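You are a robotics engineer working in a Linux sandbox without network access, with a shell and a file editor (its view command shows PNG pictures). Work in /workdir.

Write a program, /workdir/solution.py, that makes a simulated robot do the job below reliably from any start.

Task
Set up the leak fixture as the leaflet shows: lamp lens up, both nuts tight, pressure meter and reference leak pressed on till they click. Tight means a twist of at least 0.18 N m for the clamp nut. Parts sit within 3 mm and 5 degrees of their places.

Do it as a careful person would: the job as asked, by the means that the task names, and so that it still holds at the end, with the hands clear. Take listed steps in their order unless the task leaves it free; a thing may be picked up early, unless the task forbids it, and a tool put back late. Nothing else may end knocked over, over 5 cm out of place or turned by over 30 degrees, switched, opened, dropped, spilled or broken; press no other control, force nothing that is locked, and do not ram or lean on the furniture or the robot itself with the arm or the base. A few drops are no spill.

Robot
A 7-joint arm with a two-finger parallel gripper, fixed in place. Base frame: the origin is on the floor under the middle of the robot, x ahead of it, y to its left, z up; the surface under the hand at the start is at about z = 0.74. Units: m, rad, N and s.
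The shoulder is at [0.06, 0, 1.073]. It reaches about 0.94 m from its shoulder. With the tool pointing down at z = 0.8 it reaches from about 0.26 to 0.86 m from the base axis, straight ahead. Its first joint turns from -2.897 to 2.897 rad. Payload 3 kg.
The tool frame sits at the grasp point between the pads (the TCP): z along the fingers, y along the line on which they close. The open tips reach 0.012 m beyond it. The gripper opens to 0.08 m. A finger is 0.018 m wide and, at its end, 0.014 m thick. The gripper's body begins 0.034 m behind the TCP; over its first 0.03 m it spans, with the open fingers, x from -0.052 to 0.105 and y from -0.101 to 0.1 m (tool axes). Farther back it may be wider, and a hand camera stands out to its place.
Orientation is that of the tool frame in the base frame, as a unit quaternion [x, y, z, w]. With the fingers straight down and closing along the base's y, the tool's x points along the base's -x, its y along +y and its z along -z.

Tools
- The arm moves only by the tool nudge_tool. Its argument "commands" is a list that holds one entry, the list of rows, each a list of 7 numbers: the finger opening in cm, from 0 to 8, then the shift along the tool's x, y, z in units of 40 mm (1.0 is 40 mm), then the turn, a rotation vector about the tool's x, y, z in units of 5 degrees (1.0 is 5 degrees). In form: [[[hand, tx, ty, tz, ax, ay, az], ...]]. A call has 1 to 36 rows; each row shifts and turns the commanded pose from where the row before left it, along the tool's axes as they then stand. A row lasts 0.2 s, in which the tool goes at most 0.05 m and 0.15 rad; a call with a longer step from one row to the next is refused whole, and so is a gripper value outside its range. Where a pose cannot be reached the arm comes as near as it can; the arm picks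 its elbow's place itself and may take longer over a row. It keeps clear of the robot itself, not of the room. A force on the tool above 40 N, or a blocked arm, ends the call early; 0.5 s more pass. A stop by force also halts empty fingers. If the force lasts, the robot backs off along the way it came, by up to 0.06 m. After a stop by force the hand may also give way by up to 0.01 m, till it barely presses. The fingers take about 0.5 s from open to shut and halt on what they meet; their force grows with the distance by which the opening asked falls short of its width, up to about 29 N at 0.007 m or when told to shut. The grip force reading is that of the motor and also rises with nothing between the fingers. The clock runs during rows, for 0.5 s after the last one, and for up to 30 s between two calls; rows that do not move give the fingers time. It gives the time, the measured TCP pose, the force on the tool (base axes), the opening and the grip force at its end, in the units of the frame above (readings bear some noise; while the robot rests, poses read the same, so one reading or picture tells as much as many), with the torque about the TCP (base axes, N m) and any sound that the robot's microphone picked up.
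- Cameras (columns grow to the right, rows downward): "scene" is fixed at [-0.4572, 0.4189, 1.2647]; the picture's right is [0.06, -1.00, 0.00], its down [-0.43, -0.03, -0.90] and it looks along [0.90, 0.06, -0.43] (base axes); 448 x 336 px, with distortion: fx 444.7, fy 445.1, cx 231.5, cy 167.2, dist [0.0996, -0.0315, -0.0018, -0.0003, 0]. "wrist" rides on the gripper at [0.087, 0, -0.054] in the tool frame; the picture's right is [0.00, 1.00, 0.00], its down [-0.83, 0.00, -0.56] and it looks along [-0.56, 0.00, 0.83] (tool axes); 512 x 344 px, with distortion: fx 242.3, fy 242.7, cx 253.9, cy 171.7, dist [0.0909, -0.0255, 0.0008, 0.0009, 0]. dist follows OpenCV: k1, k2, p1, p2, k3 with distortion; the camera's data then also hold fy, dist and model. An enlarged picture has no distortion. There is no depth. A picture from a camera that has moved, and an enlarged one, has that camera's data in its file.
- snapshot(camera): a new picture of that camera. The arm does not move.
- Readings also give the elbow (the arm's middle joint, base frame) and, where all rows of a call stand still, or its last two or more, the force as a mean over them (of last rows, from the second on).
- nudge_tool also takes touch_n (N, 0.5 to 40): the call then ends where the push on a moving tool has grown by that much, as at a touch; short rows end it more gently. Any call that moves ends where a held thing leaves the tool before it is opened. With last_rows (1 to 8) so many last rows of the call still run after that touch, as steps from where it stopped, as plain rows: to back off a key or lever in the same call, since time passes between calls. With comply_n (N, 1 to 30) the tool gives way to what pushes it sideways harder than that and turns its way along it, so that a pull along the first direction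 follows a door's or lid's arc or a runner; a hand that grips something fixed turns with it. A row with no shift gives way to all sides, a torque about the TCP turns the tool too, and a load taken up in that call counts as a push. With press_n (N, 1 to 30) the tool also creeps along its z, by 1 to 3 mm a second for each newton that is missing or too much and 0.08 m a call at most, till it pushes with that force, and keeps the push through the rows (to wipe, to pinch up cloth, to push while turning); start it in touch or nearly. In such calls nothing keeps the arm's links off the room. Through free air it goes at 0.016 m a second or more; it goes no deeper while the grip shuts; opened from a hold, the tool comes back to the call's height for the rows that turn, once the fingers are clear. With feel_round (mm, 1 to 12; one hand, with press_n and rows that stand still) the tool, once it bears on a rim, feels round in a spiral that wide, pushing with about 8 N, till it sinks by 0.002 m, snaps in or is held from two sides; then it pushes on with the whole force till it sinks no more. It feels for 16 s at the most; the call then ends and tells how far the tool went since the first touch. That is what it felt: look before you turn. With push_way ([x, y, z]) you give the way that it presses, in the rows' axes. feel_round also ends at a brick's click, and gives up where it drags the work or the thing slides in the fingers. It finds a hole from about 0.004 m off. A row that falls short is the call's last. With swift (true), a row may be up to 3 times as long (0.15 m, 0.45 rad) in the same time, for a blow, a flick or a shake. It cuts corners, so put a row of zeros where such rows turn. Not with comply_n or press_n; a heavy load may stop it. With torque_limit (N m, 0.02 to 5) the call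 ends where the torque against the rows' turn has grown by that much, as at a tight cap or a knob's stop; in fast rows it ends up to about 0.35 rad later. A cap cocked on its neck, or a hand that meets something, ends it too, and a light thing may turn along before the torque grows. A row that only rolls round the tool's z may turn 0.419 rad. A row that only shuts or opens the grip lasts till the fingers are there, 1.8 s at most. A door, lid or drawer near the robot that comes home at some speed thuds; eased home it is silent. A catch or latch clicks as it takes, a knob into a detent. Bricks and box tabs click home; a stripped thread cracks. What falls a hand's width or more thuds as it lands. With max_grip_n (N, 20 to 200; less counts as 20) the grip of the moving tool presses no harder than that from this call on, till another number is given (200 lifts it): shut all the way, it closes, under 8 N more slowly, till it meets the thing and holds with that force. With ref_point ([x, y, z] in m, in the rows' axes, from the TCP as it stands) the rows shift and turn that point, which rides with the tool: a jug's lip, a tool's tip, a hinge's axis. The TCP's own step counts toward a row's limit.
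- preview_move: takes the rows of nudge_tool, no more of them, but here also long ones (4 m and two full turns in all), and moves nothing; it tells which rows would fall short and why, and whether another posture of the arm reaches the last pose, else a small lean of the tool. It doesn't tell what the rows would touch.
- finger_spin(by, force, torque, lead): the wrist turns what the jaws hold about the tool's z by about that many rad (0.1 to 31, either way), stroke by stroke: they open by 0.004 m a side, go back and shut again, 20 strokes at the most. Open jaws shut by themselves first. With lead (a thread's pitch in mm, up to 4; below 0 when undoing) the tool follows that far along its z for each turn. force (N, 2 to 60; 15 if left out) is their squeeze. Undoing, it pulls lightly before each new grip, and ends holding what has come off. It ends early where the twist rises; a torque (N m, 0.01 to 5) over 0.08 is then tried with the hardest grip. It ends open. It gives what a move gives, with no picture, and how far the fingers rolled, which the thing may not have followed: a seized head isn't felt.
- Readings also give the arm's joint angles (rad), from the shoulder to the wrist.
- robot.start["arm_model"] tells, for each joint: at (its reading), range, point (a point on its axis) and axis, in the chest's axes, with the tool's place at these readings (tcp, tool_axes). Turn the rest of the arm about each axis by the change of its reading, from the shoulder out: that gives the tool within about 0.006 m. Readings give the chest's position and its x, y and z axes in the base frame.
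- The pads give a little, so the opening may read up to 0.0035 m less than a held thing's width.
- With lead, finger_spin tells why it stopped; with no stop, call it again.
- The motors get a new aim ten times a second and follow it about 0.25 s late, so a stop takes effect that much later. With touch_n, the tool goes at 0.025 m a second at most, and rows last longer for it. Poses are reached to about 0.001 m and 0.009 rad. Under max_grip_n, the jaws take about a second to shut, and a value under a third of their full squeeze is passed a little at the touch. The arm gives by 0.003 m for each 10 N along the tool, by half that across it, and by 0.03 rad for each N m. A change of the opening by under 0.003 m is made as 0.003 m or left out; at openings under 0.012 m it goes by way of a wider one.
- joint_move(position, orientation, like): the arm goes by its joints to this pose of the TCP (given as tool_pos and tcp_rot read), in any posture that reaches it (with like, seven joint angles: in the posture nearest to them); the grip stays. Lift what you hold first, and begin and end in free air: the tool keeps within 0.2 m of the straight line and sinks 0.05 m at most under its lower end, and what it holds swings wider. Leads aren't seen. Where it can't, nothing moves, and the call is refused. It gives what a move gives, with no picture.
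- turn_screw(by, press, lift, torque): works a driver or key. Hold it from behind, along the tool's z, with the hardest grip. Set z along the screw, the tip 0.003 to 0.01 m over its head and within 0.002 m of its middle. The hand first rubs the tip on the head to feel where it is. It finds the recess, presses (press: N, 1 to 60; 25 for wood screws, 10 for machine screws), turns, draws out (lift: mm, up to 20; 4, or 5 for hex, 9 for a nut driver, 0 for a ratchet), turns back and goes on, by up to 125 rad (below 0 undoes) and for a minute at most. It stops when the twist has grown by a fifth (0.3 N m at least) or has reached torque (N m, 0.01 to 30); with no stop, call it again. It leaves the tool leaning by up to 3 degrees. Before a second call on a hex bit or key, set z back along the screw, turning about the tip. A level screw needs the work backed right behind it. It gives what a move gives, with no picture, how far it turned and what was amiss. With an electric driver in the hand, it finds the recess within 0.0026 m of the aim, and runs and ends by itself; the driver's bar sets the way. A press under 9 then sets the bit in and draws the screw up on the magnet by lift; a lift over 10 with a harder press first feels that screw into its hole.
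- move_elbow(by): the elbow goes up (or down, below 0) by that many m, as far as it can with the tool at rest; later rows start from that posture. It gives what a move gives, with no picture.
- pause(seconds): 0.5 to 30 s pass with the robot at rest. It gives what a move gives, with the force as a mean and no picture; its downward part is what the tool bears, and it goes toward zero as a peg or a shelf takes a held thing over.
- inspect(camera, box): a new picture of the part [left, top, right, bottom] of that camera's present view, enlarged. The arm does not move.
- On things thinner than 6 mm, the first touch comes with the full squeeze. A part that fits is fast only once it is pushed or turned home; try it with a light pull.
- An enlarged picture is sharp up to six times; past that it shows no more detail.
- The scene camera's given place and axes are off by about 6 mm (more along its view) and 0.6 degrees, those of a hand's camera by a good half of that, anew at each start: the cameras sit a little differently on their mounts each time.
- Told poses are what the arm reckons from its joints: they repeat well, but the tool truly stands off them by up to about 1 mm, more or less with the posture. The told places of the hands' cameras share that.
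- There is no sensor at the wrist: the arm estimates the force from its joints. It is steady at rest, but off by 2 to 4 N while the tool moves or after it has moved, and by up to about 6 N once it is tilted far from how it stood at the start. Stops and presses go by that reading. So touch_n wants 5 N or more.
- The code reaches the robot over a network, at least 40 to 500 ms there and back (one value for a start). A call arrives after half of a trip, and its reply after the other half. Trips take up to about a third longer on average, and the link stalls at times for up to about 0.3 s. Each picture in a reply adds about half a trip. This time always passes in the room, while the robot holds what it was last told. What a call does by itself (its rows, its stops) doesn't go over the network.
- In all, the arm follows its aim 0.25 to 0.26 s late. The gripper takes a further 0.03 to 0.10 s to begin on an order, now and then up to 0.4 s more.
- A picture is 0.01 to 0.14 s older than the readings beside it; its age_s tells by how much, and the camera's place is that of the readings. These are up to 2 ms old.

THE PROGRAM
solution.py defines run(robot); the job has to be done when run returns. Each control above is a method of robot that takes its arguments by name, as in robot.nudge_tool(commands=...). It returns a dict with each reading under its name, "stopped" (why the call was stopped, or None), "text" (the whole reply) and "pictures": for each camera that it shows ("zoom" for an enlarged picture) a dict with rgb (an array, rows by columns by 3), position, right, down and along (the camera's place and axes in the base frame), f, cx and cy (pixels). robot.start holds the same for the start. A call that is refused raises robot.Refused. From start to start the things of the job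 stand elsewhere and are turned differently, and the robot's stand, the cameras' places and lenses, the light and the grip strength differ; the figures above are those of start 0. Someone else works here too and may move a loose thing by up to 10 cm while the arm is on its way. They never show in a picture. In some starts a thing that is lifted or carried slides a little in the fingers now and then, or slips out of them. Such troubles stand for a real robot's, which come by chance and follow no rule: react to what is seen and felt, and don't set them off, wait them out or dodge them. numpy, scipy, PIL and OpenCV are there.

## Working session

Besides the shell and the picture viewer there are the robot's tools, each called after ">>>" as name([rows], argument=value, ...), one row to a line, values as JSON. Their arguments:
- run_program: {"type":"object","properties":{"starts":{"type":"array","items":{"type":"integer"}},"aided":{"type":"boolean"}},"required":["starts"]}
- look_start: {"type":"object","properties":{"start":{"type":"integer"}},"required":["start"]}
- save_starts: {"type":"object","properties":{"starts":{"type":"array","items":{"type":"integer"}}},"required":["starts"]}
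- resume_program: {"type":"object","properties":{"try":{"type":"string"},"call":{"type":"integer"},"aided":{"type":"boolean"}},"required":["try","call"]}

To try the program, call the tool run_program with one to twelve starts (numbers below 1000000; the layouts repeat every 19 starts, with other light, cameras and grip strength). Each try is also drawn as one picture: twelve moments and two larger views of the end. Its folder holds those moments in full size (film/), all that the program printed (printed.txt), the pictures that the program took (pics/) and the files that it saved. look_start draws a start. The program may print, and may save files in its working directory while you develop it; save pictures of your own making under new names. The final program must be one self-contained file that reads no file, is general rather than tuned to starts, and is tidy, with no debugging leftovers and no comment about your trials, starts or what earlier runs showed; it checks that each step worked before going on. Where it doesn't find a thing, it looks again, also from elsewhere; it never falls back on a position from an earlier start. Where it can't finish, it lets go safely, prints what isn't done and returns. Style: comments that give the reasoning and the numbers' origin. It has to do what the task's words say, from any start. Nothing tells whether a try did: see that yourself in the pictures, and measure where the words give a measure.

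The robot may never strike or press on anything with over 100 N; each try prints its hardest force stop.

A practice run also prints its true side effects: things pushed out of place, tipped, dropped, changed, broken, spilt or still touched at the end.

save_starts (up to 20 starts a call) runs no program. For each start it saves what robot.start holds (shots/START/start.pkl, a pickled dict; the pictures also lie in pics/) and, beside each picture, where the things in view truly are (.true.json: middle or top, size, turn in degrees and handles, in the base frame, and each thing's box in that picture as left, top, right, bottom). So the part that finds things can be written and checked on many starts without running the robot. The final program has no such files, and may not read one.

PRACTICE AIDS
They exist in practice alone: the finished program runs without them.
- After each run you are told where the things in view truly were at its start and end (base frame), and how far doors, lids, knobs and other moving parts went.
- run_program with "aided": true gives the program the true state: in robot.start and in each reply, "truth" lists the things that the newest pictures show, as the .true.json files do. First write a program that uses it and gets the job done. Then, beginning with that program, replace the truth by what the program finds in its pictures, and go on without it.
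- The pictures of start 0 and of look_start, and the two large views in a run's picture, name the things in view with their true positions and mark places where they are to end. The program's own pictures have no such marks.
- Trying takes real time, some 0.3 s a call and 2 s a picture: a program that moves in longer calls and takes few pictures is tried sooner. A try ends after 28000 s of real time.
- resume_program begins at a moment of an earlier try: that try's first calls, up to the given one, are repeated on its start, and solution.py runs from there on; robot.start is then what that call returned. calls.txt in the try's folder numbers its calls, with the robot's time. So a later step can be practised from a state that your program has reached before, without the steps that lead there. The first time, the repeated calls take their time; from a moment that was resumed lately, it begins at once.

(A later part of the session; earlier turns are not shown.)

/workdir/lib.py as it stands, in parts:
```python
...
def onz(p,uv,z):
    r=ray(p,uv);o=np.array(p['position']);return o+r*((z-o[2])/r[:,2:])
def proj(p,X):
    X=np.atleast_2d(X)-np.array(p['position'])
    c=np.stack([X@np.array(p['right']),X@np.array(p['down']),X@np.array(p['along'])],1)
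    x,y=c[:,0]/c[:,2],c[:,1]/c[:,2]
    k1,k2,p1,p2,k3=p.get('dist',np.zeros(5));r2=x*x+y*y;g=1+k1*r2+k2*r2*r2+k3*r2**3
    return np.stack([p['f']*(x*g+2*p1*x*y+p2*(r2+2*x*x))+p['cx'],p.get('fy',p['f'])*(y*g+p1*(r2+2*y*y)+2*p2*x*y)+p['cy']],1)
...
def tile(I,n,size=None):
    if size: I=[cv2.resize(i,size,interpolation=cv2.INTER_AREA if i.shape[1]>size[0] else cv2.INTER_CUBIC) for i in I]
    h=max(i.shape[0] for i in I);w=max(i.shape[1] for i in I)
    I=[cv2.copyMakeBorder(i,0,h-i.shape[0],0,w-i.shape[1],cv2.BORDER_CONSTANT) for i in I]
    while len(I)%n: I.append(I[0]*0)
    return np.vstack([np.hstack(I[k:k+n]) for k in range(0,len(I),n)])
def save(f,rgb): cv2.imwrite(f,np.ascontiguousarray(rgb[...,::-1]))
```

View /workdir/tmp/a.png

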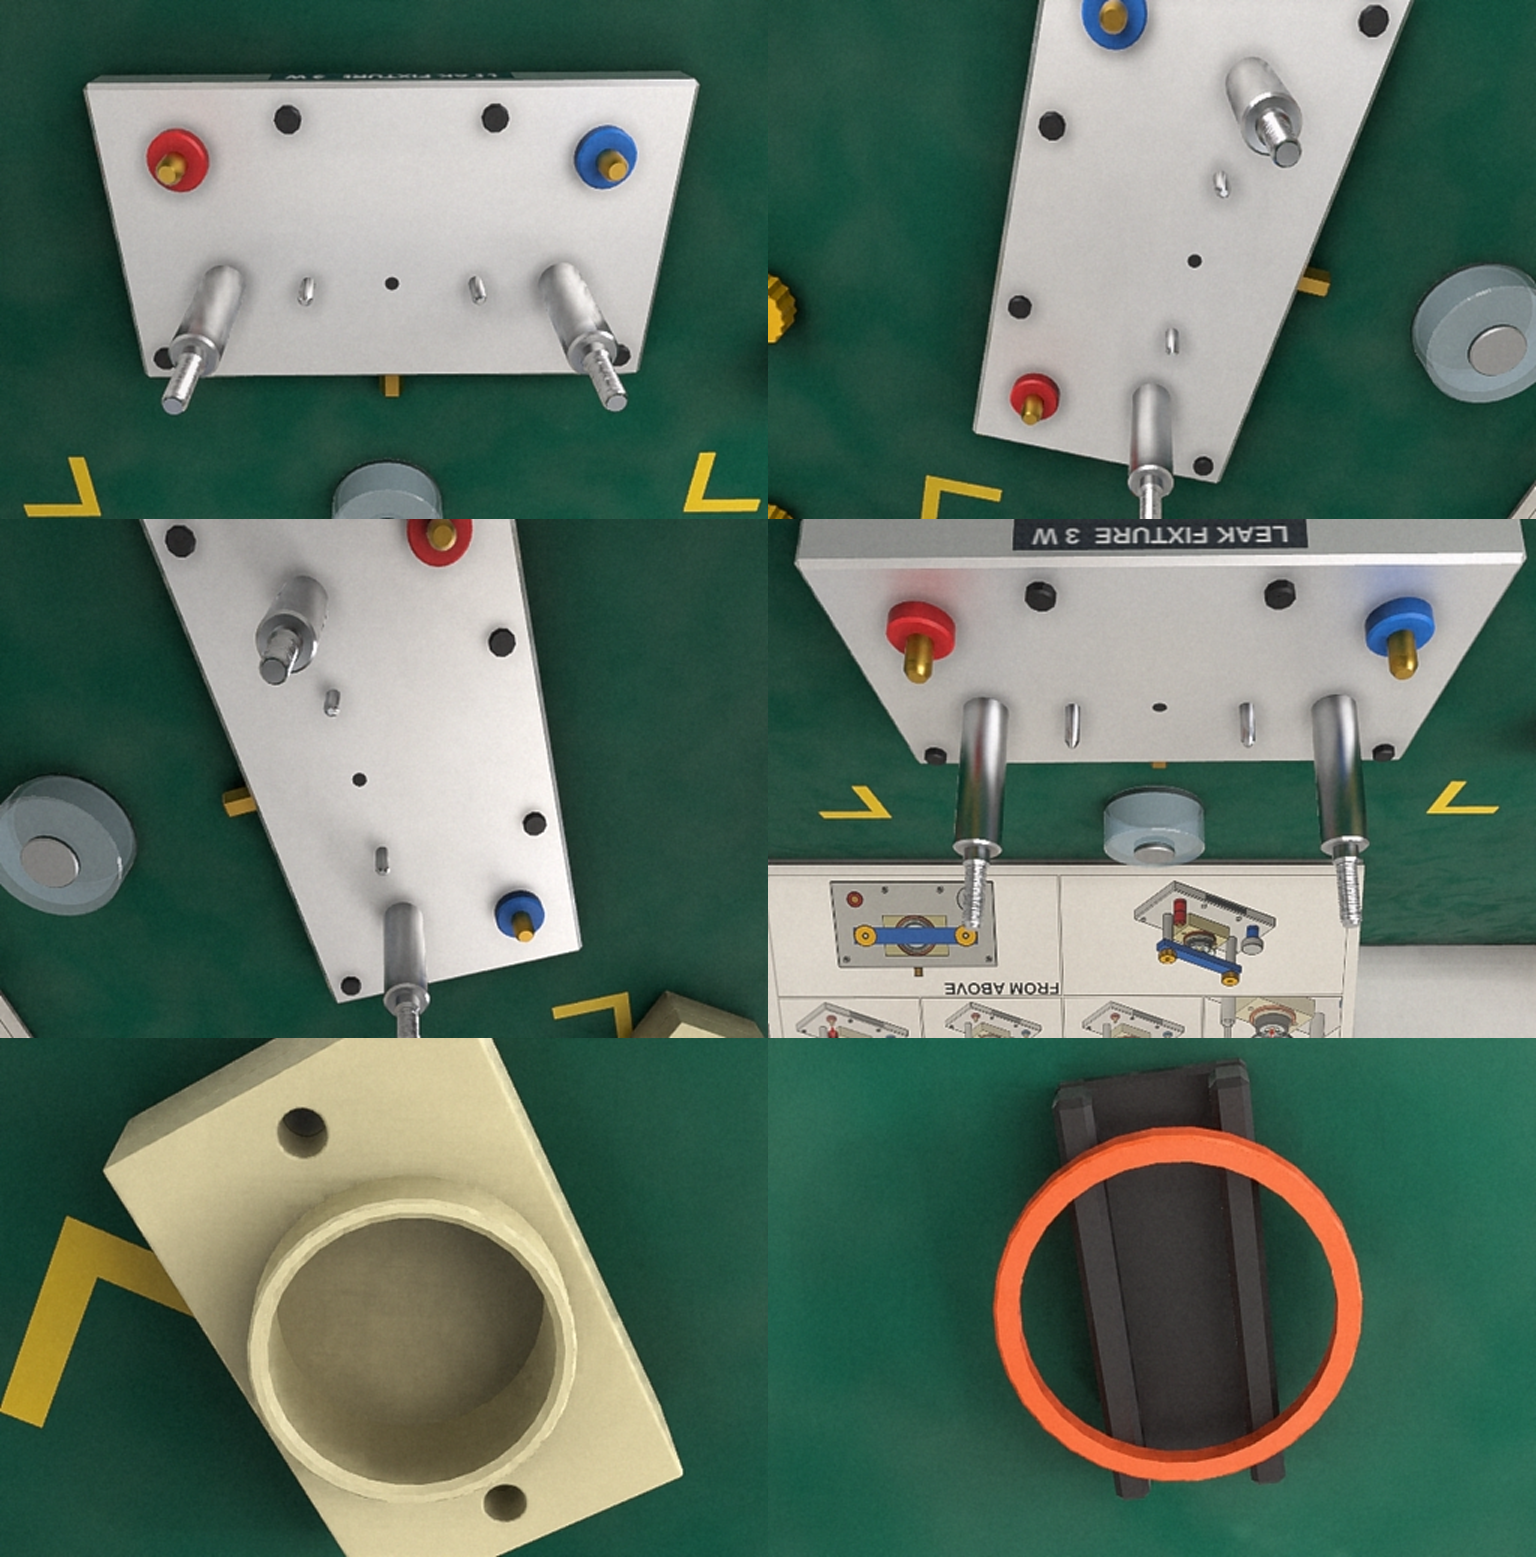

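View /workdir/tmp/b.png

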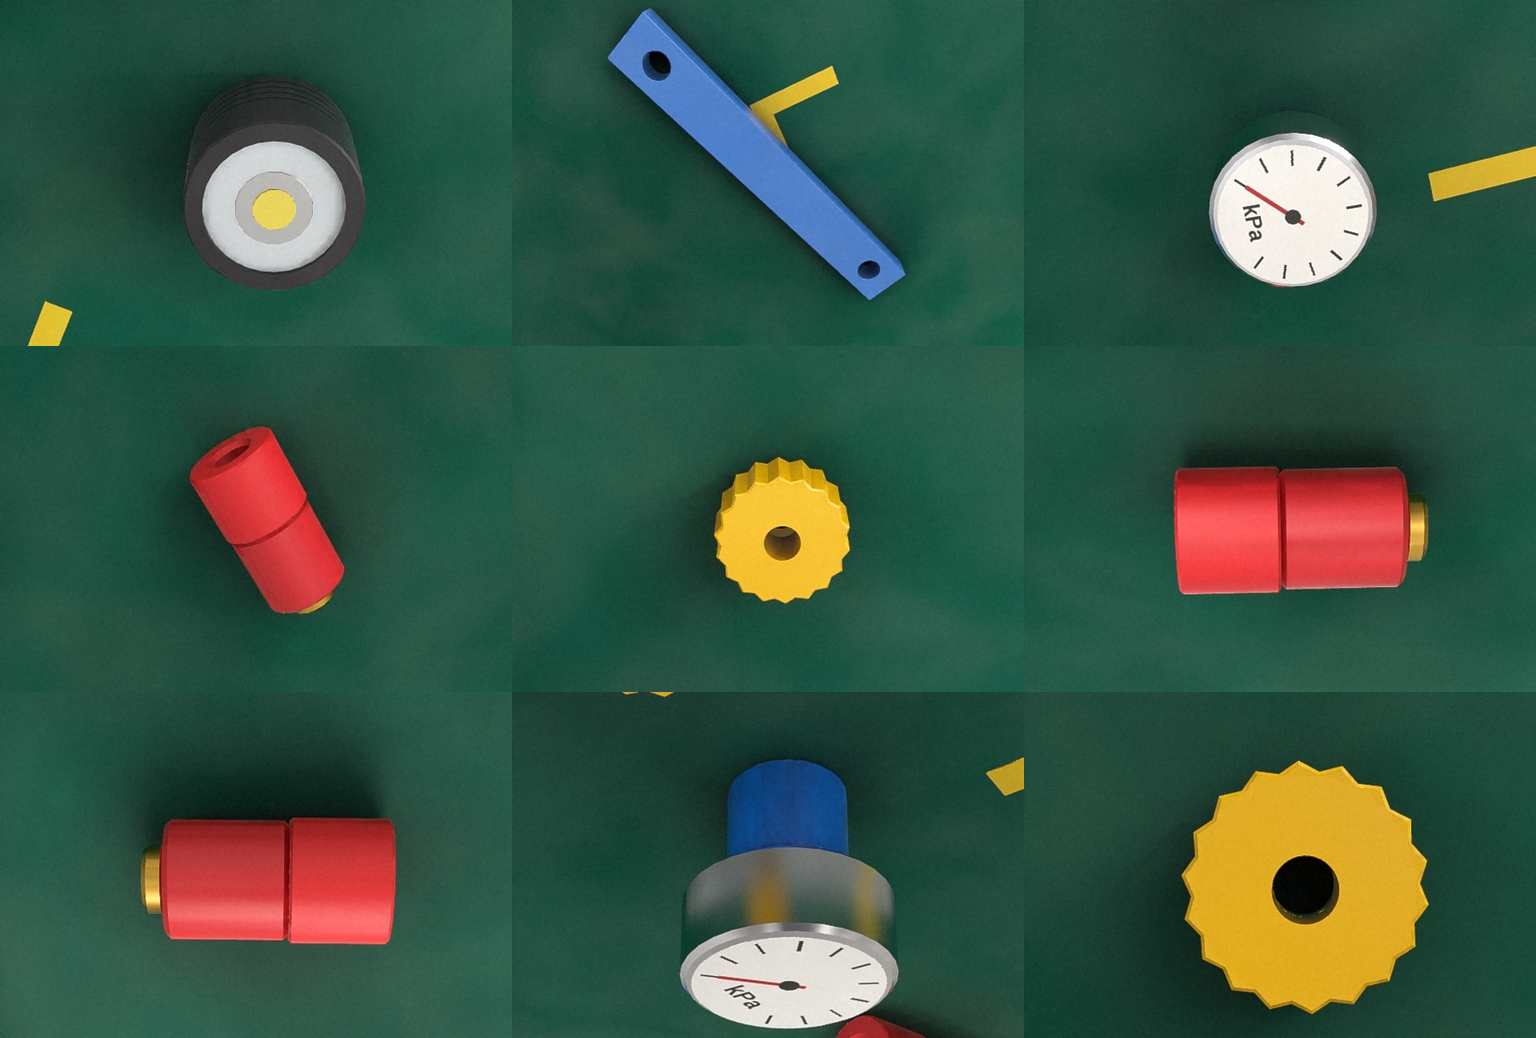

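```bash
cd /workdir; cat > m1.py <<'EOF'
from lib import *
from scipy.optimize import least_squares
L=pickle.load(open('runs/003_start9/log.pkl','rb'))
Z=[q['pictures']['zoom'] for n,r,q in L if 'zoom' in q['pictures']]
RR=[r for n,r,q in L if 'zoom' in q['pictures']]
# points picked in the tiled picture (x1.5)
off=[(0,0),(768,0),(0,519),(768,519)]
P={'sFR':[(287,119),(1019,307),(502,642-0),(1040,596)],
}
obs={
 'sFr':{0:(287,119),1:(1019,307),2:(502,642),3:(1040,596)},
 'sFb':{0:(495,118),1:(1051,126),2:(534,823),3:(1280,595)},
 'sBr':{1:(1203,466),2:(180,541),3:(935,756)},
 'sBb':{1:(1373,21),2:(351,985),3:(1383,753)},
 'hole':{0:(391,283),1:(1194,261),2:(359,779),3:(1159,707)}}
def blob(z,uv):
    g=z['rgb'].astype(float).mean(2);x,y=int(uv[0]),int(uv[1]);r=16
    y0=max(0,y-r);x0=max(0,x-r);w=g[y0:y+r,x0:x+r];lo=g[y-1:y+2,x-1:x+2].mean();hi=np.percentile(w,75)
    m=(w<(lo+hi)/2).astype(np.uint8);n,l=cv2.connectedComponents(m);m=l==l[y-y0,x-x0]
    ys,xs=np.nonzero(m);return np.array([xs.mean()+x0,ys.mean()+y0]),np.sqrt(m.sum()/np.pi)
O=[]
for k,(n,o) in enumerate(obs.items()):
    for i,uv in o.items():
        u=(np.array(uv)-off[i]+.5)/1.5-.5;b,r=blob(Z[i],u);O.append((k,i,b,r))
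def cam(z,c):
    R=np.stack([z['right'],z['down'],z['along']],1);R2=R@Rot.from_rotvec(c[3:]).as_matrix()
    return dict(z,position=z['position']+R@c[:3],right=R2[:,0],down=R2[:,1],along=R2[:,2])
def res(x):
    X=x[6:].reshape(-1,3);return np.concatenate([proj(cam(Z[i],x[:6]),X[k])[0]-b for k,i,b,r in O]+[x[:3]/0.004*.3,x[3:6]/.006*.3])
x0=np.r_[np.zeros(6),np.concatenate([onz(Z[[o for o in O if o[0]==k][0][1]],[o for o in O if o[0]==k][0][2],.76)[0] for k in range(5)])]
s=least_squares(res,x0,x_scale=1e-3);print(s.x[:3]*1e3,np.degrees(s.x[3:6]),np.round(s.fun,2))
X=s.x[6:].reshape(-1,3);print(X.round(4))
ex=X[0]-X[1]+X[2]-X[3];ex[2]=0;ex/=np.linalg.norm(ex);ey=np.cross([0,0,1],ex);F=np.stack([ex,ey,[0,0,1]],1)
o=X[4].copy();o[2]=.74
print(((X-o)@F*1e3).round(2),np.degrees(np.arctan2(ex[1],ex[0])))
C=[cam(z,s.x[:6]) for z in Z]
for k,i,b,r in O: print(k,i,round(2*r*((X[k]-C[i]['position'])@C[i]['along'])/C[i]['f']*1e3,1),end='; ')
def tri(o):
    r=least_squares(lambda X:np.concatenate([proj(C[i],X)[0]-((np.array(uv)-off[i]+.5)/1.5-.5) for i,uv in o.items()]),X[4],x_scale=1e-3)
    return ((r.x-[X[4][0],X[4][1],.74])@F*1e3).round(1),np.abs(r.fun).max().round(1)
print()
for n,ob in {'studR':{0:(173,405),2:(274,670),3:(972,920)},'studB':{0:(616,402),1:(1287,153),3:(1351,920)},
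 'shR':{0:(196,353),1:(1150,481),3:(978,846)},'shB':{0:(591,350),2:(407,998),3:(1341,846)},
 'nipR':{0:(167,174),1:(1031,417),2:(442,536),3:(918,676)},'nipB':{0:(617,170),1:(1113,18),2:(525,934),3:(1406,673)},
 'dowR':{0:(305,300),1:(1173,351),2:(332,712),3:(1072,743)},'dowB':{0:(480,299),1:(1222,193),2:(382,871),3:(1249,742)},
 'cFr':{0:(86,86),1:(975,431),3:(797,564)},'cFb':{0:(697,83),2:(580,947),3:(1523,563)},'cBr':{0:(149,376),1:(1217,482),3:(921,763)},'cBb':{0:(637,372),2:(338,1002),3:(1399,759)}}.items(): print(n,tri(ob))
pickle.dump((C,o,F,s.x[:6]),open('tmp/cal9.pkl','wb'))
for i in range(19):
    d=pickle.load(open(f'shots/{i}/start.pkl','rb'));w=d['pictures']['wrist'];R=Rot.from_quat(d['tcp_rot']).as_matrix()
    print(i,d['chest position'],w['f'],w['cx'],w['cy'],d['pictures']['scene']['f'],(R.T@(w['position']-d['tool_pos'])).round(4),(R.T@w['along']).round(3),d['arm_model']['range'][6],d['joint angles'])
EOF
python3 m1.py; tail -22 runs/003_start9/printed.txt | head -0; python3 -c "
import pickle
L=pickle.load(open('/workdir/runs/003_start9/log.pkl','rb'));print(L[0][1]['text']);print(repr(L[0][1]['tcp_rot']))"
```

```text
[-4.03574757 -0.64113734 -9.3574984 ] [-0.07293555  0.21354956  0.62866492] [-0.08 -0.38  0.14 -0.64 -0.13 -0.51  0.1   0.5  -0.1  -0.54  0.2  -0.7
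 -0.18 -0.74 -0.05  0.66 -0.51  1.75 -0.28  0.75  0.42 -1.28  0.29  1.35
  0.4   1.92  0.3  -1.62 -0.15 -0.44  0.22 -0.85 -0.06 -0.17 -0.5   0.64
 -0.3  -0.05 -0.7  -0.06  0.19  0.55]
[[0.4148 0.5014 0.7617]
 [0.3598 0.5566 0.7618]
 [0.5314 0.5283 0.7658]
 [0.3876 0.673  0.7661]
 [0.4352 0.5768 0.76  ]]
[[  39.04  -67.58   21.7 ]
 [ -38.85  -67.63   21.79]
 [ 102.18   34.11   25.81]
 [-101.83   34.16   26.14]
 [   0.      0.     20.03]] -45.16475439449601
0 0 10.6; 0 1 10.4; 0 2 10.6; 0 3 10.2; 1 0 10.6; 1 1 10.6; 1 2 10.4; 1 3 10.2; 2 1 9.9; 2 2 10.9; 2 3 17.1; 3 1 10.9; 3 2 10.0; 3 3 17.5; 4 0 5.6; 4 1 5.7; 4 2 5.8; 4 3 4.5; 
studR (array([ 72. ,   0.6, 111.6]), np.float64(1.8))
studB (array([-7.150e+01, -1.000e-01,  1.132e+02]), np.float64(1.8))
shR (array([71.5, -0.6, 81.1]), np.float64(1.1))
shB (array([-70.4,  -0.8,  82.5]), np.float64(0.6))
nipR (array([ 81.8, -53. ,  40.9]), np.float64(0.4))
nipB (array([-82.2, -53.3,  41.7]), np.float64(1.1))
dowR (array([35.4, -0.1, 36.6]), np.float64(1.1))
dowB (array([-35.8,  -0.3,  37.2]), np.float64(1.5))
cFr (array([113.3, -78.6,  17.9]), np.float64(0.7))
cFb (array([-113.2,  -78.7,   20.1]), np.float64(0.9))
cBr (array([112.4,  45.7,  19.7]), np.float64(1.2))
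cBb (array([-113.8,   45.4,   20. ]), np.float64(0.9))
0 [0.0001, 0.0001, 1.073] 242.3 253.9 171.7 444.7 [ 0.0863  0.0001 -0.0531] [-0.562 -0.     0.827] [-3.64774, 2.07694] [1.344, -0.079, 0.002, 2.129, 0.0, 1.089, 1.347]
1 [0.0, 0.0001, 1.073] 242.3 253.9 171.7 353.7 [ 0.0879  0.0002 -0.0524] [-0.562  0.002  0.827] [-3.64774, 2.07694] [0.017, -0.169, 0.003, 2.288, 0.002, 1.023, 0.023]
2 [0.0001, 0.0, 1.073] 242.3 253.9 171.7 372.5 [ 0.0868  0.0003 -0.0529] [-0.564 -0.001  0.826] [-3.64774, 2.07694] [1.34, -0.318, 0.087, 2.4, 0.031, 1.056, 1.408]
3 [0.0001, 0.0, 1.0731] 242.3 253.9 171.7 433.7 [ 0.0864  0.0003 -0.0533] [-0.562 -0.     0.827] [-3.64774, 2.07694] [0.993, -0.028, 0.0, 2.201, 0.0, 0.969, 0.995]
4 [-0.0001, -0.0001, 1.0729] 242.3 253.9 171.7 439.3 [ 0.0862  0.0003 -0.0534] [-0.561 -0.     0.828] [-3.64774, 2.07694] [0.241, -0.335, 0.0, 2.499, 0.0, 0.977, 0.241]
5 [0.0, 0.0001, 1.0729] 242.3 253.9 171.7 444.7 [ 0.087  -0.0002 -0.0534] [-0.562  0.     0.827] [-3.64774, 2.07694] [0.791, -0.318, 0.0, 2.424, 0.0, 1.037, 0.792]
6 [-0.0, 0.0, 1.0728] 242.3 253.9 171.7 371.9 [ 0.0863  0.0001 -0.0533] [-0.563 -0.001  0.827] [-3.64774, 2.07694] [0.003, -0.166, -0.038, 2.381, -0.007, 0.927, -0.03]
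7 [-0.0001, 0.0001, 1.0732] 242.3 253.9 171.7 444.7 [ 0.0864 -0.0002 -0.053 ] [-0.562 -0.002  0.827] [-3.64774, 2.07694] [0.525, -0.405, 0.007, 2.407, 0.003, 1.141, 0.532]
8 [-0.0001, 0.0, 1.0729] 242.3 253.9 171.7 385.5 [ 0.087   0.0002 -0.0533] [-0.562 -0.001  0.827] [-3.64774, 2.07694] [1.33, -0.103, 0.012, 2.086, 0.002, 1.161, 1.34]
9 [0.0, -0.0, 1.0729] 242.3 253.9 171.7 426.5 [ 0.0865 -0.0001 -0.0533] [-0.563  0.001  0.827] [-3.64774, 2.07694] [1.115, -0.227, 0.007, 2.297, 0.002, 1.07, 1.121]
10 [0.0001, -0.0, 1.0731] 242.3 253.9 171.7 387.1 [ 0.0867  0.0002 -0.0528] [-0.562  0.001  0.827] [-3.64774, 2.07694] [-0.084, -0.209, -0.033, 2.182, -0.007, 1.171, -0.113]
11 [0.0, 0.0, 1.0729] 242.3 253.9 171.7 423.8 [ 0.0865 -0.0004 -0.0537] [-0.562 -0.002  0.827] [-3.64774, 2.07694] [0.716, -0.29, 0.002, 2.473, 0.0, 0.96, 0.717]
12 [0.0001, -0.0002, 1.073] 242.3 253.9 171.7 444.7 [ 0.0866 -0.0001 -0.0532] [-0.563 -0.002  0.827] [-3.64774, 2.07694] [0.735, -0.293, 0.01, 2.231, -0.003, 1.206, 0.74]
13 [-0.0001, -0.0001, 1.0728] 242.3 253.9 171.7 432.0 [ 0.0872  0.0001 -0.0526] [-0.562 -0.     0.827] [-3.64774, 2.07694] [1.038, -0.072, 0.035, 2.101, 0.002, 1.112, 1.072]
14 [0.0002, 0.0001, 1.0731] 242.3 253.9 171.7 403.2 [ 0.0863 -0.0003 -0.0532] [-0.561  0.001  0.828] [-3.64774, 2.07694] [0.422, -0.405, 0.01, 2.466, 0.005, 1.08, 0.429]
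15 [0.0001, -0.0001, 1.073] 242.3 253.9 171.7 360.3 [ 0.0867 -0.0002 -0.0534] [-0.564  0.001  0.826] [-3.64774, 2.07694] [0.461, -0.374, 0.007, 2.562, 0.003, 0.953, 0.464]
16 [0.0, -0.0001, 1.073] 242.3 253.9 171.7 378.3 [ 0.0862 -0.0003 -0.0532] [-0.562 -0.     0.827] [-3.64774, 2.07694] [0.171, -0.4, 0.017, 2.381, 0.007, 1.161, 0.183]
17 [-0.0001, 0.0, 1.0728] 242.3 253.9 171.7 355.6 [ 0.0869 -0.0001 -0.0534] [-0.562  0.     0.827] [-3.64774, 2.07694] [0.476, -0.642, 0.014, 2.552, 0.009, 1.232, 0.485]
18 [-0.0001, 0.0001, 1.0729] 242.3 253.9 171.7 444.7 [ 0.0871  0.0001 -0.0533] [-0.564 -0.001  0.826] [-3.64774, 2.07694] [-0.079, -0.337, -0.195, 2.498, -0.077, 0.977, -0.22]
clock: 1.8
tool_pos: [0.4062, 0.5488, 0.9947]
tcp_rot: [-0.383, 0.924, -0.001, -0.002]
force: [1.2, 1.8, 0.5]
torque: [-0.19, 0.09, -0.05]
opening: 0.0799
grip_force: 0.1
joint angles: [0.545, 0.426, 0.527, 1.752, -0.243, 1.031, 0.375]
elbow: [0.206, 0.137, 1.331]
chest position: [0.0001, -0.0, 1.0729]
chest axes: [[1.0, -0.0001, 0.0], [0.0001, 1.0, 0.0], [0.0, 0.0, 1.0]]
[-0.383, 0.924, -0.001, -0.002]
```

```bash
cd /workdir; cat > solution.py <<'EOF'
import numpy as np, pickle, time, cv2
from scipy.spatial.transform import Rotation as Rot
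def proj(p,X):
    X=np.atleast_2d(X)-np.array(p['position'])
    c=np.stack([X@np.array(p['right']),X@np.array(p['down']),X@np.array(p['along'])],1)
    return c[:,:2]/c[:,2:]*p['f']+[p['cx'],p['cy']]
def run(robot):
    s=robot.start
    log=[]
    def down(az,pitch=0):
        return Rot.from_euler('z',az,degrees=True).as_matrix()@Rot.from_euler('y',-pitch,degrees=True).as_matrix()@np.diag([-1,1,-1.])
    def show(n,r):
        print(n,r['clock'],r['tool_pos'],r['tcp_rot'],r['force'],r['torque'],r['opening'],r['grip_force'],r['joint angles'],r['stopped'])
    sc=s['pictures']['scene']
    P=np.array([0.22,0.45,0.95])
    a0=np.degrees(np.arctan2(P[1]-sc['position'][1],P[0]-sc['position'][0]))
    for az in [a0,a0+90,a0+180]:
        r=robot.joint_move(position=P.tolist(),orientation=Rot.from_matrix(down(az)).as_quat().tolist());show('jm',r)
        u=proj(sc,P+[0,0,0.07])[0]
        q=robot.inspect(camera='scene',box=[int(u[0]-85),int(u[1]-64),int(u[0]+85),int(u[1]+64)]);log.append((r,q))
    r=robot.joint_move(position=P.tolist(),orientation=Rot.from_matrix(down(45)).as_quat().tolist());show('jm',r)
    for k in range(4): show('pause',robot.pause(seconds=0.5))
    for k in range(3): show('zero',robot.nudge_tool(commands=[[[8,0,0,0,0,0,0]]]))
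    for k in range(4): show('z+10',robot.nudge_tool(commands=[[[8,0,0,.25,0,0,0]]]))
    for k in range(4): show('z+.2',robot.nudge_tool(commands=[[[8,0,0,.005,0,0,0]]]))
    for k in range(4): show('x+.3',robot.nudge_tool(commands=[[[8,0.0075,0,0,0,0,0]]]))
    for k in range(2): show('z-40',robot.nudge_tool(commands=[[[8,0,0,-1,0,0,0]]]))
    for k in range(2): show('pause',robot.pause(seconds=0.5))
    for k in range(2): show('z+40 touch',robot.nudge_tool(commands=[[[8,0,0,1,0,0,0]]],touch_n=6))
    show('rot',robot.nudge_tool(commands=[[[8,0,0,0,0,0,3]]*3]))
    show('rot',robot.nudge_tool(commands=[[[8,0,0,0,0,0,-3]]*3]))
    show('rot.2',robot.nudge_tool(commands=[[[8,0,0,0,0,0,.04]]]))
    show('rot.2',robot.nudge_tool(commands=[[[8,0,0,0,0,0,.04]]]))
    show('rot.2',robot.nudge_tool(commands=[[[8,0,0,0,0,.04,0]]]))
    show('rot.2',robot.nudge_tool(commands=[[[8,0,0,0,0,.04,0]]]))
    for k in range(3):
        q=robot.inspect(camera='wrist',box=[156,210,356,344]);z=q['pictures']['zoom'];print(z['position'],z['right'],z['along'],z['f'],z['cx'],z['cy'],z['rgb'].shape)
    r=robot.nudge_tool(commands=[[[0,0,0,0,0,0,0]]]);show('shut',r)
    q=robot.inspect(camera='wrist',box=[156,210,356,344]);log.append((r,q))
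    r=robot.nudge_tool(commands=[[[3,0,0,0,0,0,0]]]);show('3',r)
    q=robot.inspect(camera='wrist',box=[156,210,356,344]);log.append((r,q))
    u=proj(sc,np.array(r['tool_pos'])+[0,0,0.02])[0]
    q=robot.inspect(camera='scene',box=[int(u[0]-37),int(u[1]-28),int(u[0]+37),int(u[1]+28)]);log.append((r,q))
    for b in [[156,100,256,300],[0,0,512,344],[200.5,100.5,260.5,140.5],[-20,-20,100,100]]:
        try:
            q=robot.inspect(camera='wrist',box=b);z=q['pictures']['zoom'];print(b,z['f'],z['cx'],z['cy'],z['rgb'].shape)
        except robot.Refused as e: print(b,e)
    pickle.dump(log,open('log.pkl','wb'))
EOF
python3 -c "
from lib import *
L=pickle.load(open('runs/003_start9/log.pkl','rb'))
for n,r,q in L[::2]:
    w=list(q['pictures'].values())[0];R=Rot.from_quat(r['tcp_rot']).as_matrix()
    print(n,((R.T@(w['position']-r['tool_pos']))*1e3).round(1),(R.T@w['along']).round(4),(R.T@w['right']).round(4))
"
```

```text
fix [ 86.8  -0.7 -52.8] [-5.636e-01  8.000e-04  8.261e-01] [-9.0e-04  1.0e+00 -1.5e-03]
fix [ 86.6  -0.4 -53.3] [-0.5629  0.0021  0.8265] [ 0.0019  1.     -0.0012]
fix [ 87.    0.3 -53.1] [-5.638e-01 -3.000e-04  8.258e-01] [4.e-04 1.e+00 7.e-04]
fix [ 86.8  -0.4 -53.6] [-0.5612  0.0015  0.8278] [ 1.8000e-03  1.0001e+00 -6.0000e-04]
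nylon nest [ 87.2   0.  -52.8] [-0.5634  0.001   0.8261] [ 8.0000e-04  1.0001e+00 -7.0000e-04]
seal ring [ 87.1   0.  -52.9] [-5.630e-01 -4.000e-04  8.265e-01] [-4.e-04  1.e+00  2.e-04]
deck lamp [ 87.   -0.3 -53.4] [-0.5626 -0.0013  0.8268] [-1.1e-03  1.0e+00  8.0e-04]
clamp bar [ 86.8  -0.4 -53.5] [-0.562   0.0015  0.8271] [ 0.0013  0.9999 -0.0011]
pressure meter [ 86.6  -0.4 -53.4] [-5.615e-01  2.000e-04  8.275e-01] [-7.e-04  1.e+00 -7.e-04]
reference leak [ 86.8  -0.3 -53. ] [-5.615e-01  2.000e-04  8.275e-01] [-1.e-04  1.e+00 -2.e-04]
clamp nut [ 86.8  -0.7 -53.4] [-0.5621  0.0027  0.827 ] [ 0.0025  1.0001 -0.0017]
leak [ 86.6  -0.4 -52.9] [-0.5615  0.0013  0.8274] [ 4.0000e-04  1.0001e+00 -1.3000e-03]
leak [ 86.9   0.1 -53.3] [-5.633e-01  5.000e-04  8.263e-01] [1.6e-03 1.0e+00 5.0e-04]
meter [ 86.9  -0.4 -53.3] [-0.562   0.0012  0.8271] [ 1.5e-03  1.0e+00 -5.0e-04]
nut [ 86.6  -0.  -53.4] [-5.630e-01 -5.000e-04  8.265e-01] [-5.000e-04  9.999e-01  3.000e-04]
```

>>> run_program(starts=[9])

```text
start 9: the program ran to its end; ended at 44 s after 50 calls; force stops 0; side effects: none; picture: runs/004_start9/film.png
truly, at the start (base frame, m): nylon nest middle [0.2, 0.648, 0.758], turned -83.0 degrees; seal ring middle [0.18, 0.784, 0.755], turned 167.0 degrees; deck lamp middle [0.321, 0.746, 0.757], turned 149.0 degrees; test bell middle [0.533, 0.671, 0.755], turned -103.0 degrees; clamp bar middle [0.679, 0.237, 0.747], turned -116.0 degrees; pressure meter middle [0.518, 0.33, 0.759], turned 40.0 degrees; reference leak middle [0.618, 0.383, 0.751], turned 59.0 degrees; clamp nut middle [0.457, 0.299, 0.75], turned 175.0 degrees; clamp nut middle [0.36, 0.398, 0.75], turned -97.0 degrees
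truly, at the end (base frame, m): nylon nest middle [0.2, 0.648, 0.758], turned -83.0 degrees; seal ring middle [0.18, 0.784, 0.755], turned 167.0 degrees; deck lamp middle [0.321, 0.746, 0.757], turned 149.0 degrees; test bell middle [0.533, 0.671, 0.755], turned -103.0 degrees; clamp bar middle [0.679, 0.237, 0.747], turned -116.0 degrees; pressure meter middle [0.518, 0.33, 0.759], turned 40.0 degrees; reference leak middle [0.618, 0.383, 0.751], turned 59.0 degrees; clamp nut middle [0.457, 0.299, 0.75], turned 175.0 degrees; clamp nut middle [0.36, 0.398, 0.75], turned -97.0 degrees; seal rest middle [0.18, 0.784, 0.746], turned 77.0 degrees
4, 0.13, -0.19] 0.0799 0.0 [1.014, -0.106, 0.218, 2.419, 0.026, 0.826, 0.426] None
pause 30.6 [0.2185, 0.449, 0.9893] [-0.383, 0.924, 0.0, 0.002] [0.3, 0.8, -0.3] [-0.14, 0.12, -0.18] 0.0799 0.1 [1.014, -0.106, 0.218, 2.419, 0.026, 0.826, 0.426] None
z+40 touch 32.7 [0.2191, 0.4493, 0.9493] [-0.383, 0.924, 0.0, 0.001] [0.2, -0.6, 1.1] [0.1, 0.09, 0.12] 0.0799 0.1 [1.007, -0.03, 0.225, 2.452, 0.005, 0.716, 0.442] None
z+40 touch 35.0 [0.2193, 0.449, 0.9091] [-0.383, 0.924, -0.001, 0.002] [3.1, 0.0, -0.2] [0.0, 0.33, 0.04] 0.0799 0.1 [1.002, 0.059, 0.227, 2.473, -0.03, 0.609, 0.466] None
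rot 36.3 [0.2193, 0.449, 0.9093] [0.001, 1.0, -0.001, -0.001] [1.1, 1.9, 1.8] [-0.2, 0.16, -0.11] 0.0799 0.1 [1.018, 0.059, 0.211, 2.471, -0.019, 0.614, 1.246] None
rot 37.5 [0.2195, 0.4491, 0.9092] [-0.386, 0.922, -0.001, -0.001] [1.0, 0.6, -2.7] [-0.12, 0.15, -0.06] 0.0799 0.0 [0.974, 0.061, 0.253, 2.471, -0.026, 0.614, 0.457] None
rot.2 38.2 [0.2195, 0.4491, 0.9092] [-0.383, 0.924, -0.001, -0.001] [1.0, 0.5, -2.7] [-0.13, 0.14, -0.06] 0.0799 0.1 [0.976, 0.061, 0.253, 2.471, -0.026, 0.614, 0.464] None
rot.2 39.0 [0.2195, 0.4491, 0.9092] [-0.378, 0.926, -0.002, -0.001] [1.2, 0.0, -2.5] [-0.08, 0.14, -0.06] 0.0799 0.0 [0.976, 0.061, 0.253, 2.471, -0.026, 0.614, 0.475] None
rot.2 39.8 [0.2195, 0.4491, 0.9092] [-0.378, 0.926, -0.002, -0.001] [1.2, 0.0, -2.5] [-0.08, 0.14, -0.06] 0.0799 0.1 [0.976, 0.061, 0.253, 2.471, -0.026, 0.614, 0.473] None
rot.2 40.5 [0.2195, 0.4491, 0.9092] [-0.378, 0.926, -0.002, -0.001] [1.1, 0.0, -2.5] [-0.08, 0.13, -0.05] 0.0799 0.0 [0.976, 0.061, 0.253, 2.471, -0.026, 0.614, 0.473] None
[0.1575 0.3884 0.9626] [-0.7007  0.7135 -0.001 ] [ 0.3999  0.3916 -0.8288] 630.6 251.0 -87.4 (346, 512, 3)
[0.1575 0.3884 0.9626] [-0.7007  0.7134 -0.001 ] [ 0.3999  0.3916 -0.8288] 630.6 251.0 -87.4 (346, 512, 3)
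[0.1575 0.3884 0.9626] [-0.7007  0.7135 -0.001 ] [ 0.3999  0.3916 -0.8288] 630.6 251.0 -87.4 (346, 512, 3)
shut 42.0 [0.2195, 0.4491, 0.9092] [-0.378, 0.926, -0.002, -0.001] [1.2, -0.2, -2.5] [-0.06, 0.14, -0.06] 0.0 24.0 [0.976, 0.061, 0.253, 2.471, -0.026, 0.614, 0.473] None
3 43.1 [0.2195, 0.4491, 0.9092] [-0.379, 0.926, -0.002, -0.001] [1.1, -0.1, -2.5] [-0.07, 0.13, -0.06] 0.03 0.0 [0.976, 0.061, 0.253, 2.471, -0.026, 0.614, 0.473] None
[156, 100, 256, 300] 426.8 339.1 125.1 (346, 512, 3)
[0, 0, 512, 344] 252.8 254.9 172.7 (346, 512, 3)
[200.5, 100.5, 260.5, 140.5] 2076.3 455.2 608.1 (346, 512, 3)
[-20, -20, 100, 100] -20 is not a number from 0 to 512
```

```bash
cd /workdir; head -25 runs/004_start9/printed.txt | cut -c1-200; python3 -c "
from lib import *
L=pickle.load(open('runs/004_start9/log.pkl','rb'))
I=[]
for k,(r,q) in enumerate(L):
    z=q['pictures']['zoom'];im=cv2.resize(z['rgb'],None,fx=1.5,fy=1.5,interpolation=cv2.INTER_CUBIC)
    R=Rot.from_quat(r['tcp_rot']).as_matrix()
    if k<3:
      for h in np.arange(-.12,.121,.02):
        for v in np.arange(-.16,.021,.02):
            u=proj(z,np.array(r['tool_pos'])+R@([h,0,v] if k==1 else [0,h,v]))[0]*1.5
            cv2.circle(im,(int(u[0]),int(u[1])),3 if abs(h)+abs(v)<1e-6 else 1,(255,0,0),-1)
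    I.append(im)
save('tmp/a.png',tile(I,2))
"
```

```text
jm 1.2 [0.2202, 0.4497, 0.9497] [0.085, 0.996, 0.001, -0.001] [-1.0, -0.7, 1.7] [0.19, -0.08, -0.05] 0.0799 0.1 [1.126, -0.026, 0.103, 2.449, 0.005, 0.719, 1.395] None
jm 4.2 [0.2199, 0.4498, 0.9498] [-0.645, 0.764, -0.001, 0.001] [0.8, 0.8, -0.5] [0.01, 0.16, -0.07] 0.0799 0.0 [1.114, -0.026, 0.117, 2.449, 0.002, 0.719, -0.173] None
jm 7.2 [0.2196, 0.4503, 0.9496] [0.996, -0.085, 0.001, 0.0] [-1.0, -0.2, 0.4] [0.08, -0.16, 0.04] 0.0799 0.0 [1.103, -0.026, 0.127, 2.447, 0.002, 0.719, -1.744] None
jm 10.9 [0.2201, 0.4501, 0.9497] [-0.382, 0.924, 0.0, 0.002] [-0.3, 1.0, 1.8] [-0.01, 0.01, -0.02] 0.0799 0.2 [1.028, -0.026, 0.202, 2.449, 0.003, 0.717, 0.443] None
pause 12.0 [0.2201, 0.4501, 0.9496] [-0.383, 0.924, 0.0, 0.002] [-0.3, 1.1, 1.8] [-0.01, 0.01, -0.03] 0.0799 0.0 [1.028, -0.026, 0.202, 2.449, 0.003, 0.717, 0.442] None
pause 13.1 [0.2201, 0.4501, 0.9497] [-0.383, 0.924, 0.0, 0.002] [-0.3, 1.1, 1.9] [-0.01, 0.02, -0.03] 0.0799 0.1 [1.028, -0.026, 0.202, 2.449, 0.003, 0.717, 0.442] None
pause 14.2 [0.2201, 0.4501, 0.9497] [-0.383, 0.924, 0.0, 0.002] [-0.3, 1.2, 1.8] [-0.02, 0.02, -0.02] 0.0799 0.0 [1.028, -0.026, 0.202, 2.449, 0.003, 0.717, 0.442] None
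pause 15.3 [0.22, 0.4501, 0.9497] [-0.383, 0.924, 0.0, 0.002] [-0.3, 1.2, 1.8] [-0.03, 0.02, -0.02] 0.0799 0.0 [1.028, -0.026, 0.202, 2.449, 0.003, 0.717, 0.442] None
zero 16.0 [0.2201, 0.4501, 0.9496] [-0.383, 0.924, 0.0, 0.002] [-0.2, 1.2, 1.6] [-0.03, 0.02, -0.03] 0.0799 0.0 [1.028, -0.026, 0.202, 2.449, 0.003, 0.719, 0.442] None
zero 16.8 [0.22, 0.4501, 0.9496] [-0.383, 0.924, 0.0, 0.001] [-0.2, 1.1, 1.7] [-0.01, 0.03, -0.03] 0.0799 0.1 [1.028, -0.026, 0.202, 2.449, 0.003, 0.719, 0.442] None
zero 17.6 [0.2201, 0.4501, 0.9497] [-0.383, 0.924, 0.0, 0.002] [-0.3, 1.2, 1.8] [-0.03, 0.02, -0.03] 0.0799 0.1 [1.028, -0.026, 0.202, 2.449, 0.003, 0.717, 0.442] None
z+10 18.3 [0.22, 0.4501, 0.94] [-0.383, 0.924, 0.0, 0.001] [-0.4, 2.0, 2.3] [-0.09, 0.06, 0.07] 0.0799 0.0 [1.026, -0.007, 0.204, 2.454, -0.003, 0.693, 0.447] None
z+10 19.1 [0.2202, 0.45, 0.9301] [-0.383, 0.924, 0.0, 0.001] [-0.3, 0.5, 1.8] [-0.03, -0.02, 0.07] 0.0799 0.0 [1.025, 0.016, 0.206, 2.459, -0.01, 0.667, 0.452] None
z+10 19.8 [0.2198, 0.4492, 0.9198] [-0.383, 0.924, 0.0, 0.001] [0.6, 1.7, 2.2] [-0.16, 0.11, 0.07] 0.0799 0.0 [1.023, 0.035, 0.206, 2.468, -0.017, 0.639, 0.457] None
z+10 20.6 [0.22, 0.4499, 0.9102] [-0.383, 0.924, 0.0, 0.001] [1.6, 2.0, 3.3] [-0.19, 0.26, 0.09] 0.0799 0.0 [1.023, 0.059, 0.206, 2.47, -0.028, 0.613, 0.464] None
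z+.2 21.4 [0.2199, 0.4499, 0.91] [-0.383, 0.924, 0.0, 0.001] [1.5, 2.0, 3.2] [-0.19, 0.25, 0.11] 0.0799 0.0 [1.023, 0.061, 0.206, 2.47, -0.026, 0.611, 0.464] None
z+.2 22.1 [0.2199, 0.4499, 0.9101] [-0.383, 0.924, 0.0, 0.001] [1.5, 2.0, 3.1] [-0.19, 0.25, 0.09] 0.0799 0.1 [1.023, 0.059, 0.206, 2.47, -0.026, 0.611, 0.464] None
z+.2 23.1 [0.22, 0.4499, 0.9089] [-0.383, 0.924, 0.0, 0.001] [1.0, 2.0, 3.1] [-0.21, 0.21, 0.09] 0.0799 0.1 [1.023, 0.063, 0.206, 2.47, -0.028, 0.609, 0.464] None
z+.2 23.8 [0.22, 0.4499, 0.909] [-0.383, 0.924, 0.0, 0.001] [1.1, 2.0, 3.2] [-0.2, 0.22, 0.08] 0.0799 0.0 [1.023, 0.063, 0.206, 2.47, -0.028, 0.609, 0.464] None
x+.3 24.6 [0.22, 0.4499, 0.909] [-0.383, 0.924, 0.0, 0.001] [1.1, 2.1, 3.3] [-0.21, 0.22, 0.08] 0.0799 0.0 [1.023, 0.063, 0.206, 2.47, -0.028, 0.609, 0.464] None
x+.3 25.4 [0.22, 0.4499, 0.909] [-0.383, 0.924, 0.0, 0.001] [1.1, 2.1, 3.1] [-0.2, 0.22, 0.09] 0.0799 0.1 [1.023, 0.063, 0.206, 2.47, -0.028, 0.609, 0.464] None
x+.3 26.1 [0.2199, 0.4491, 0.909] [-0.383, 0.924, 0.0, 0.002] [1.3, 1.7, 3.0] [-0.13, 0.26, 0.07] 0.0799 0.1 [1.021, 0.059, 0.206, 2.473, -0.026, 0.607, 0.463] None
x+.3 26.9 [0.2189, 0.449, 0.909] [-0.383, 0.924, 0.0, 0.001] [1.2, 1.7, 2.9] [-0.11, 0.27, 0.05] 0.0799 0.0 [1.023, 0.059, 0.208, 2.475, -0.026, 0.607, 0.466] None
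z-40 27.6 [0.2185, 0.4494, 0.9495] [-0.383, 0.924, 0.0, 0.002] [0.7, 1.1, 0.6] [-0.16, 0.09, -0.07] 0.0799 0.1 [1.018, -0.031, 0.215, 2.454, 0.005, 0.714, 0.443] None
z-40 28.4 [0.2184, 0.4488, 0.9897] [-0.384, 0.924, 0.0, 0.002] [0.3, 0.9, -0.2] [-0.14, 0.1, -0.21] 0.0799 0.1 [1.014, -0.108, 0.218, 2.419, 0.026, 0.826, 0.426] None
```

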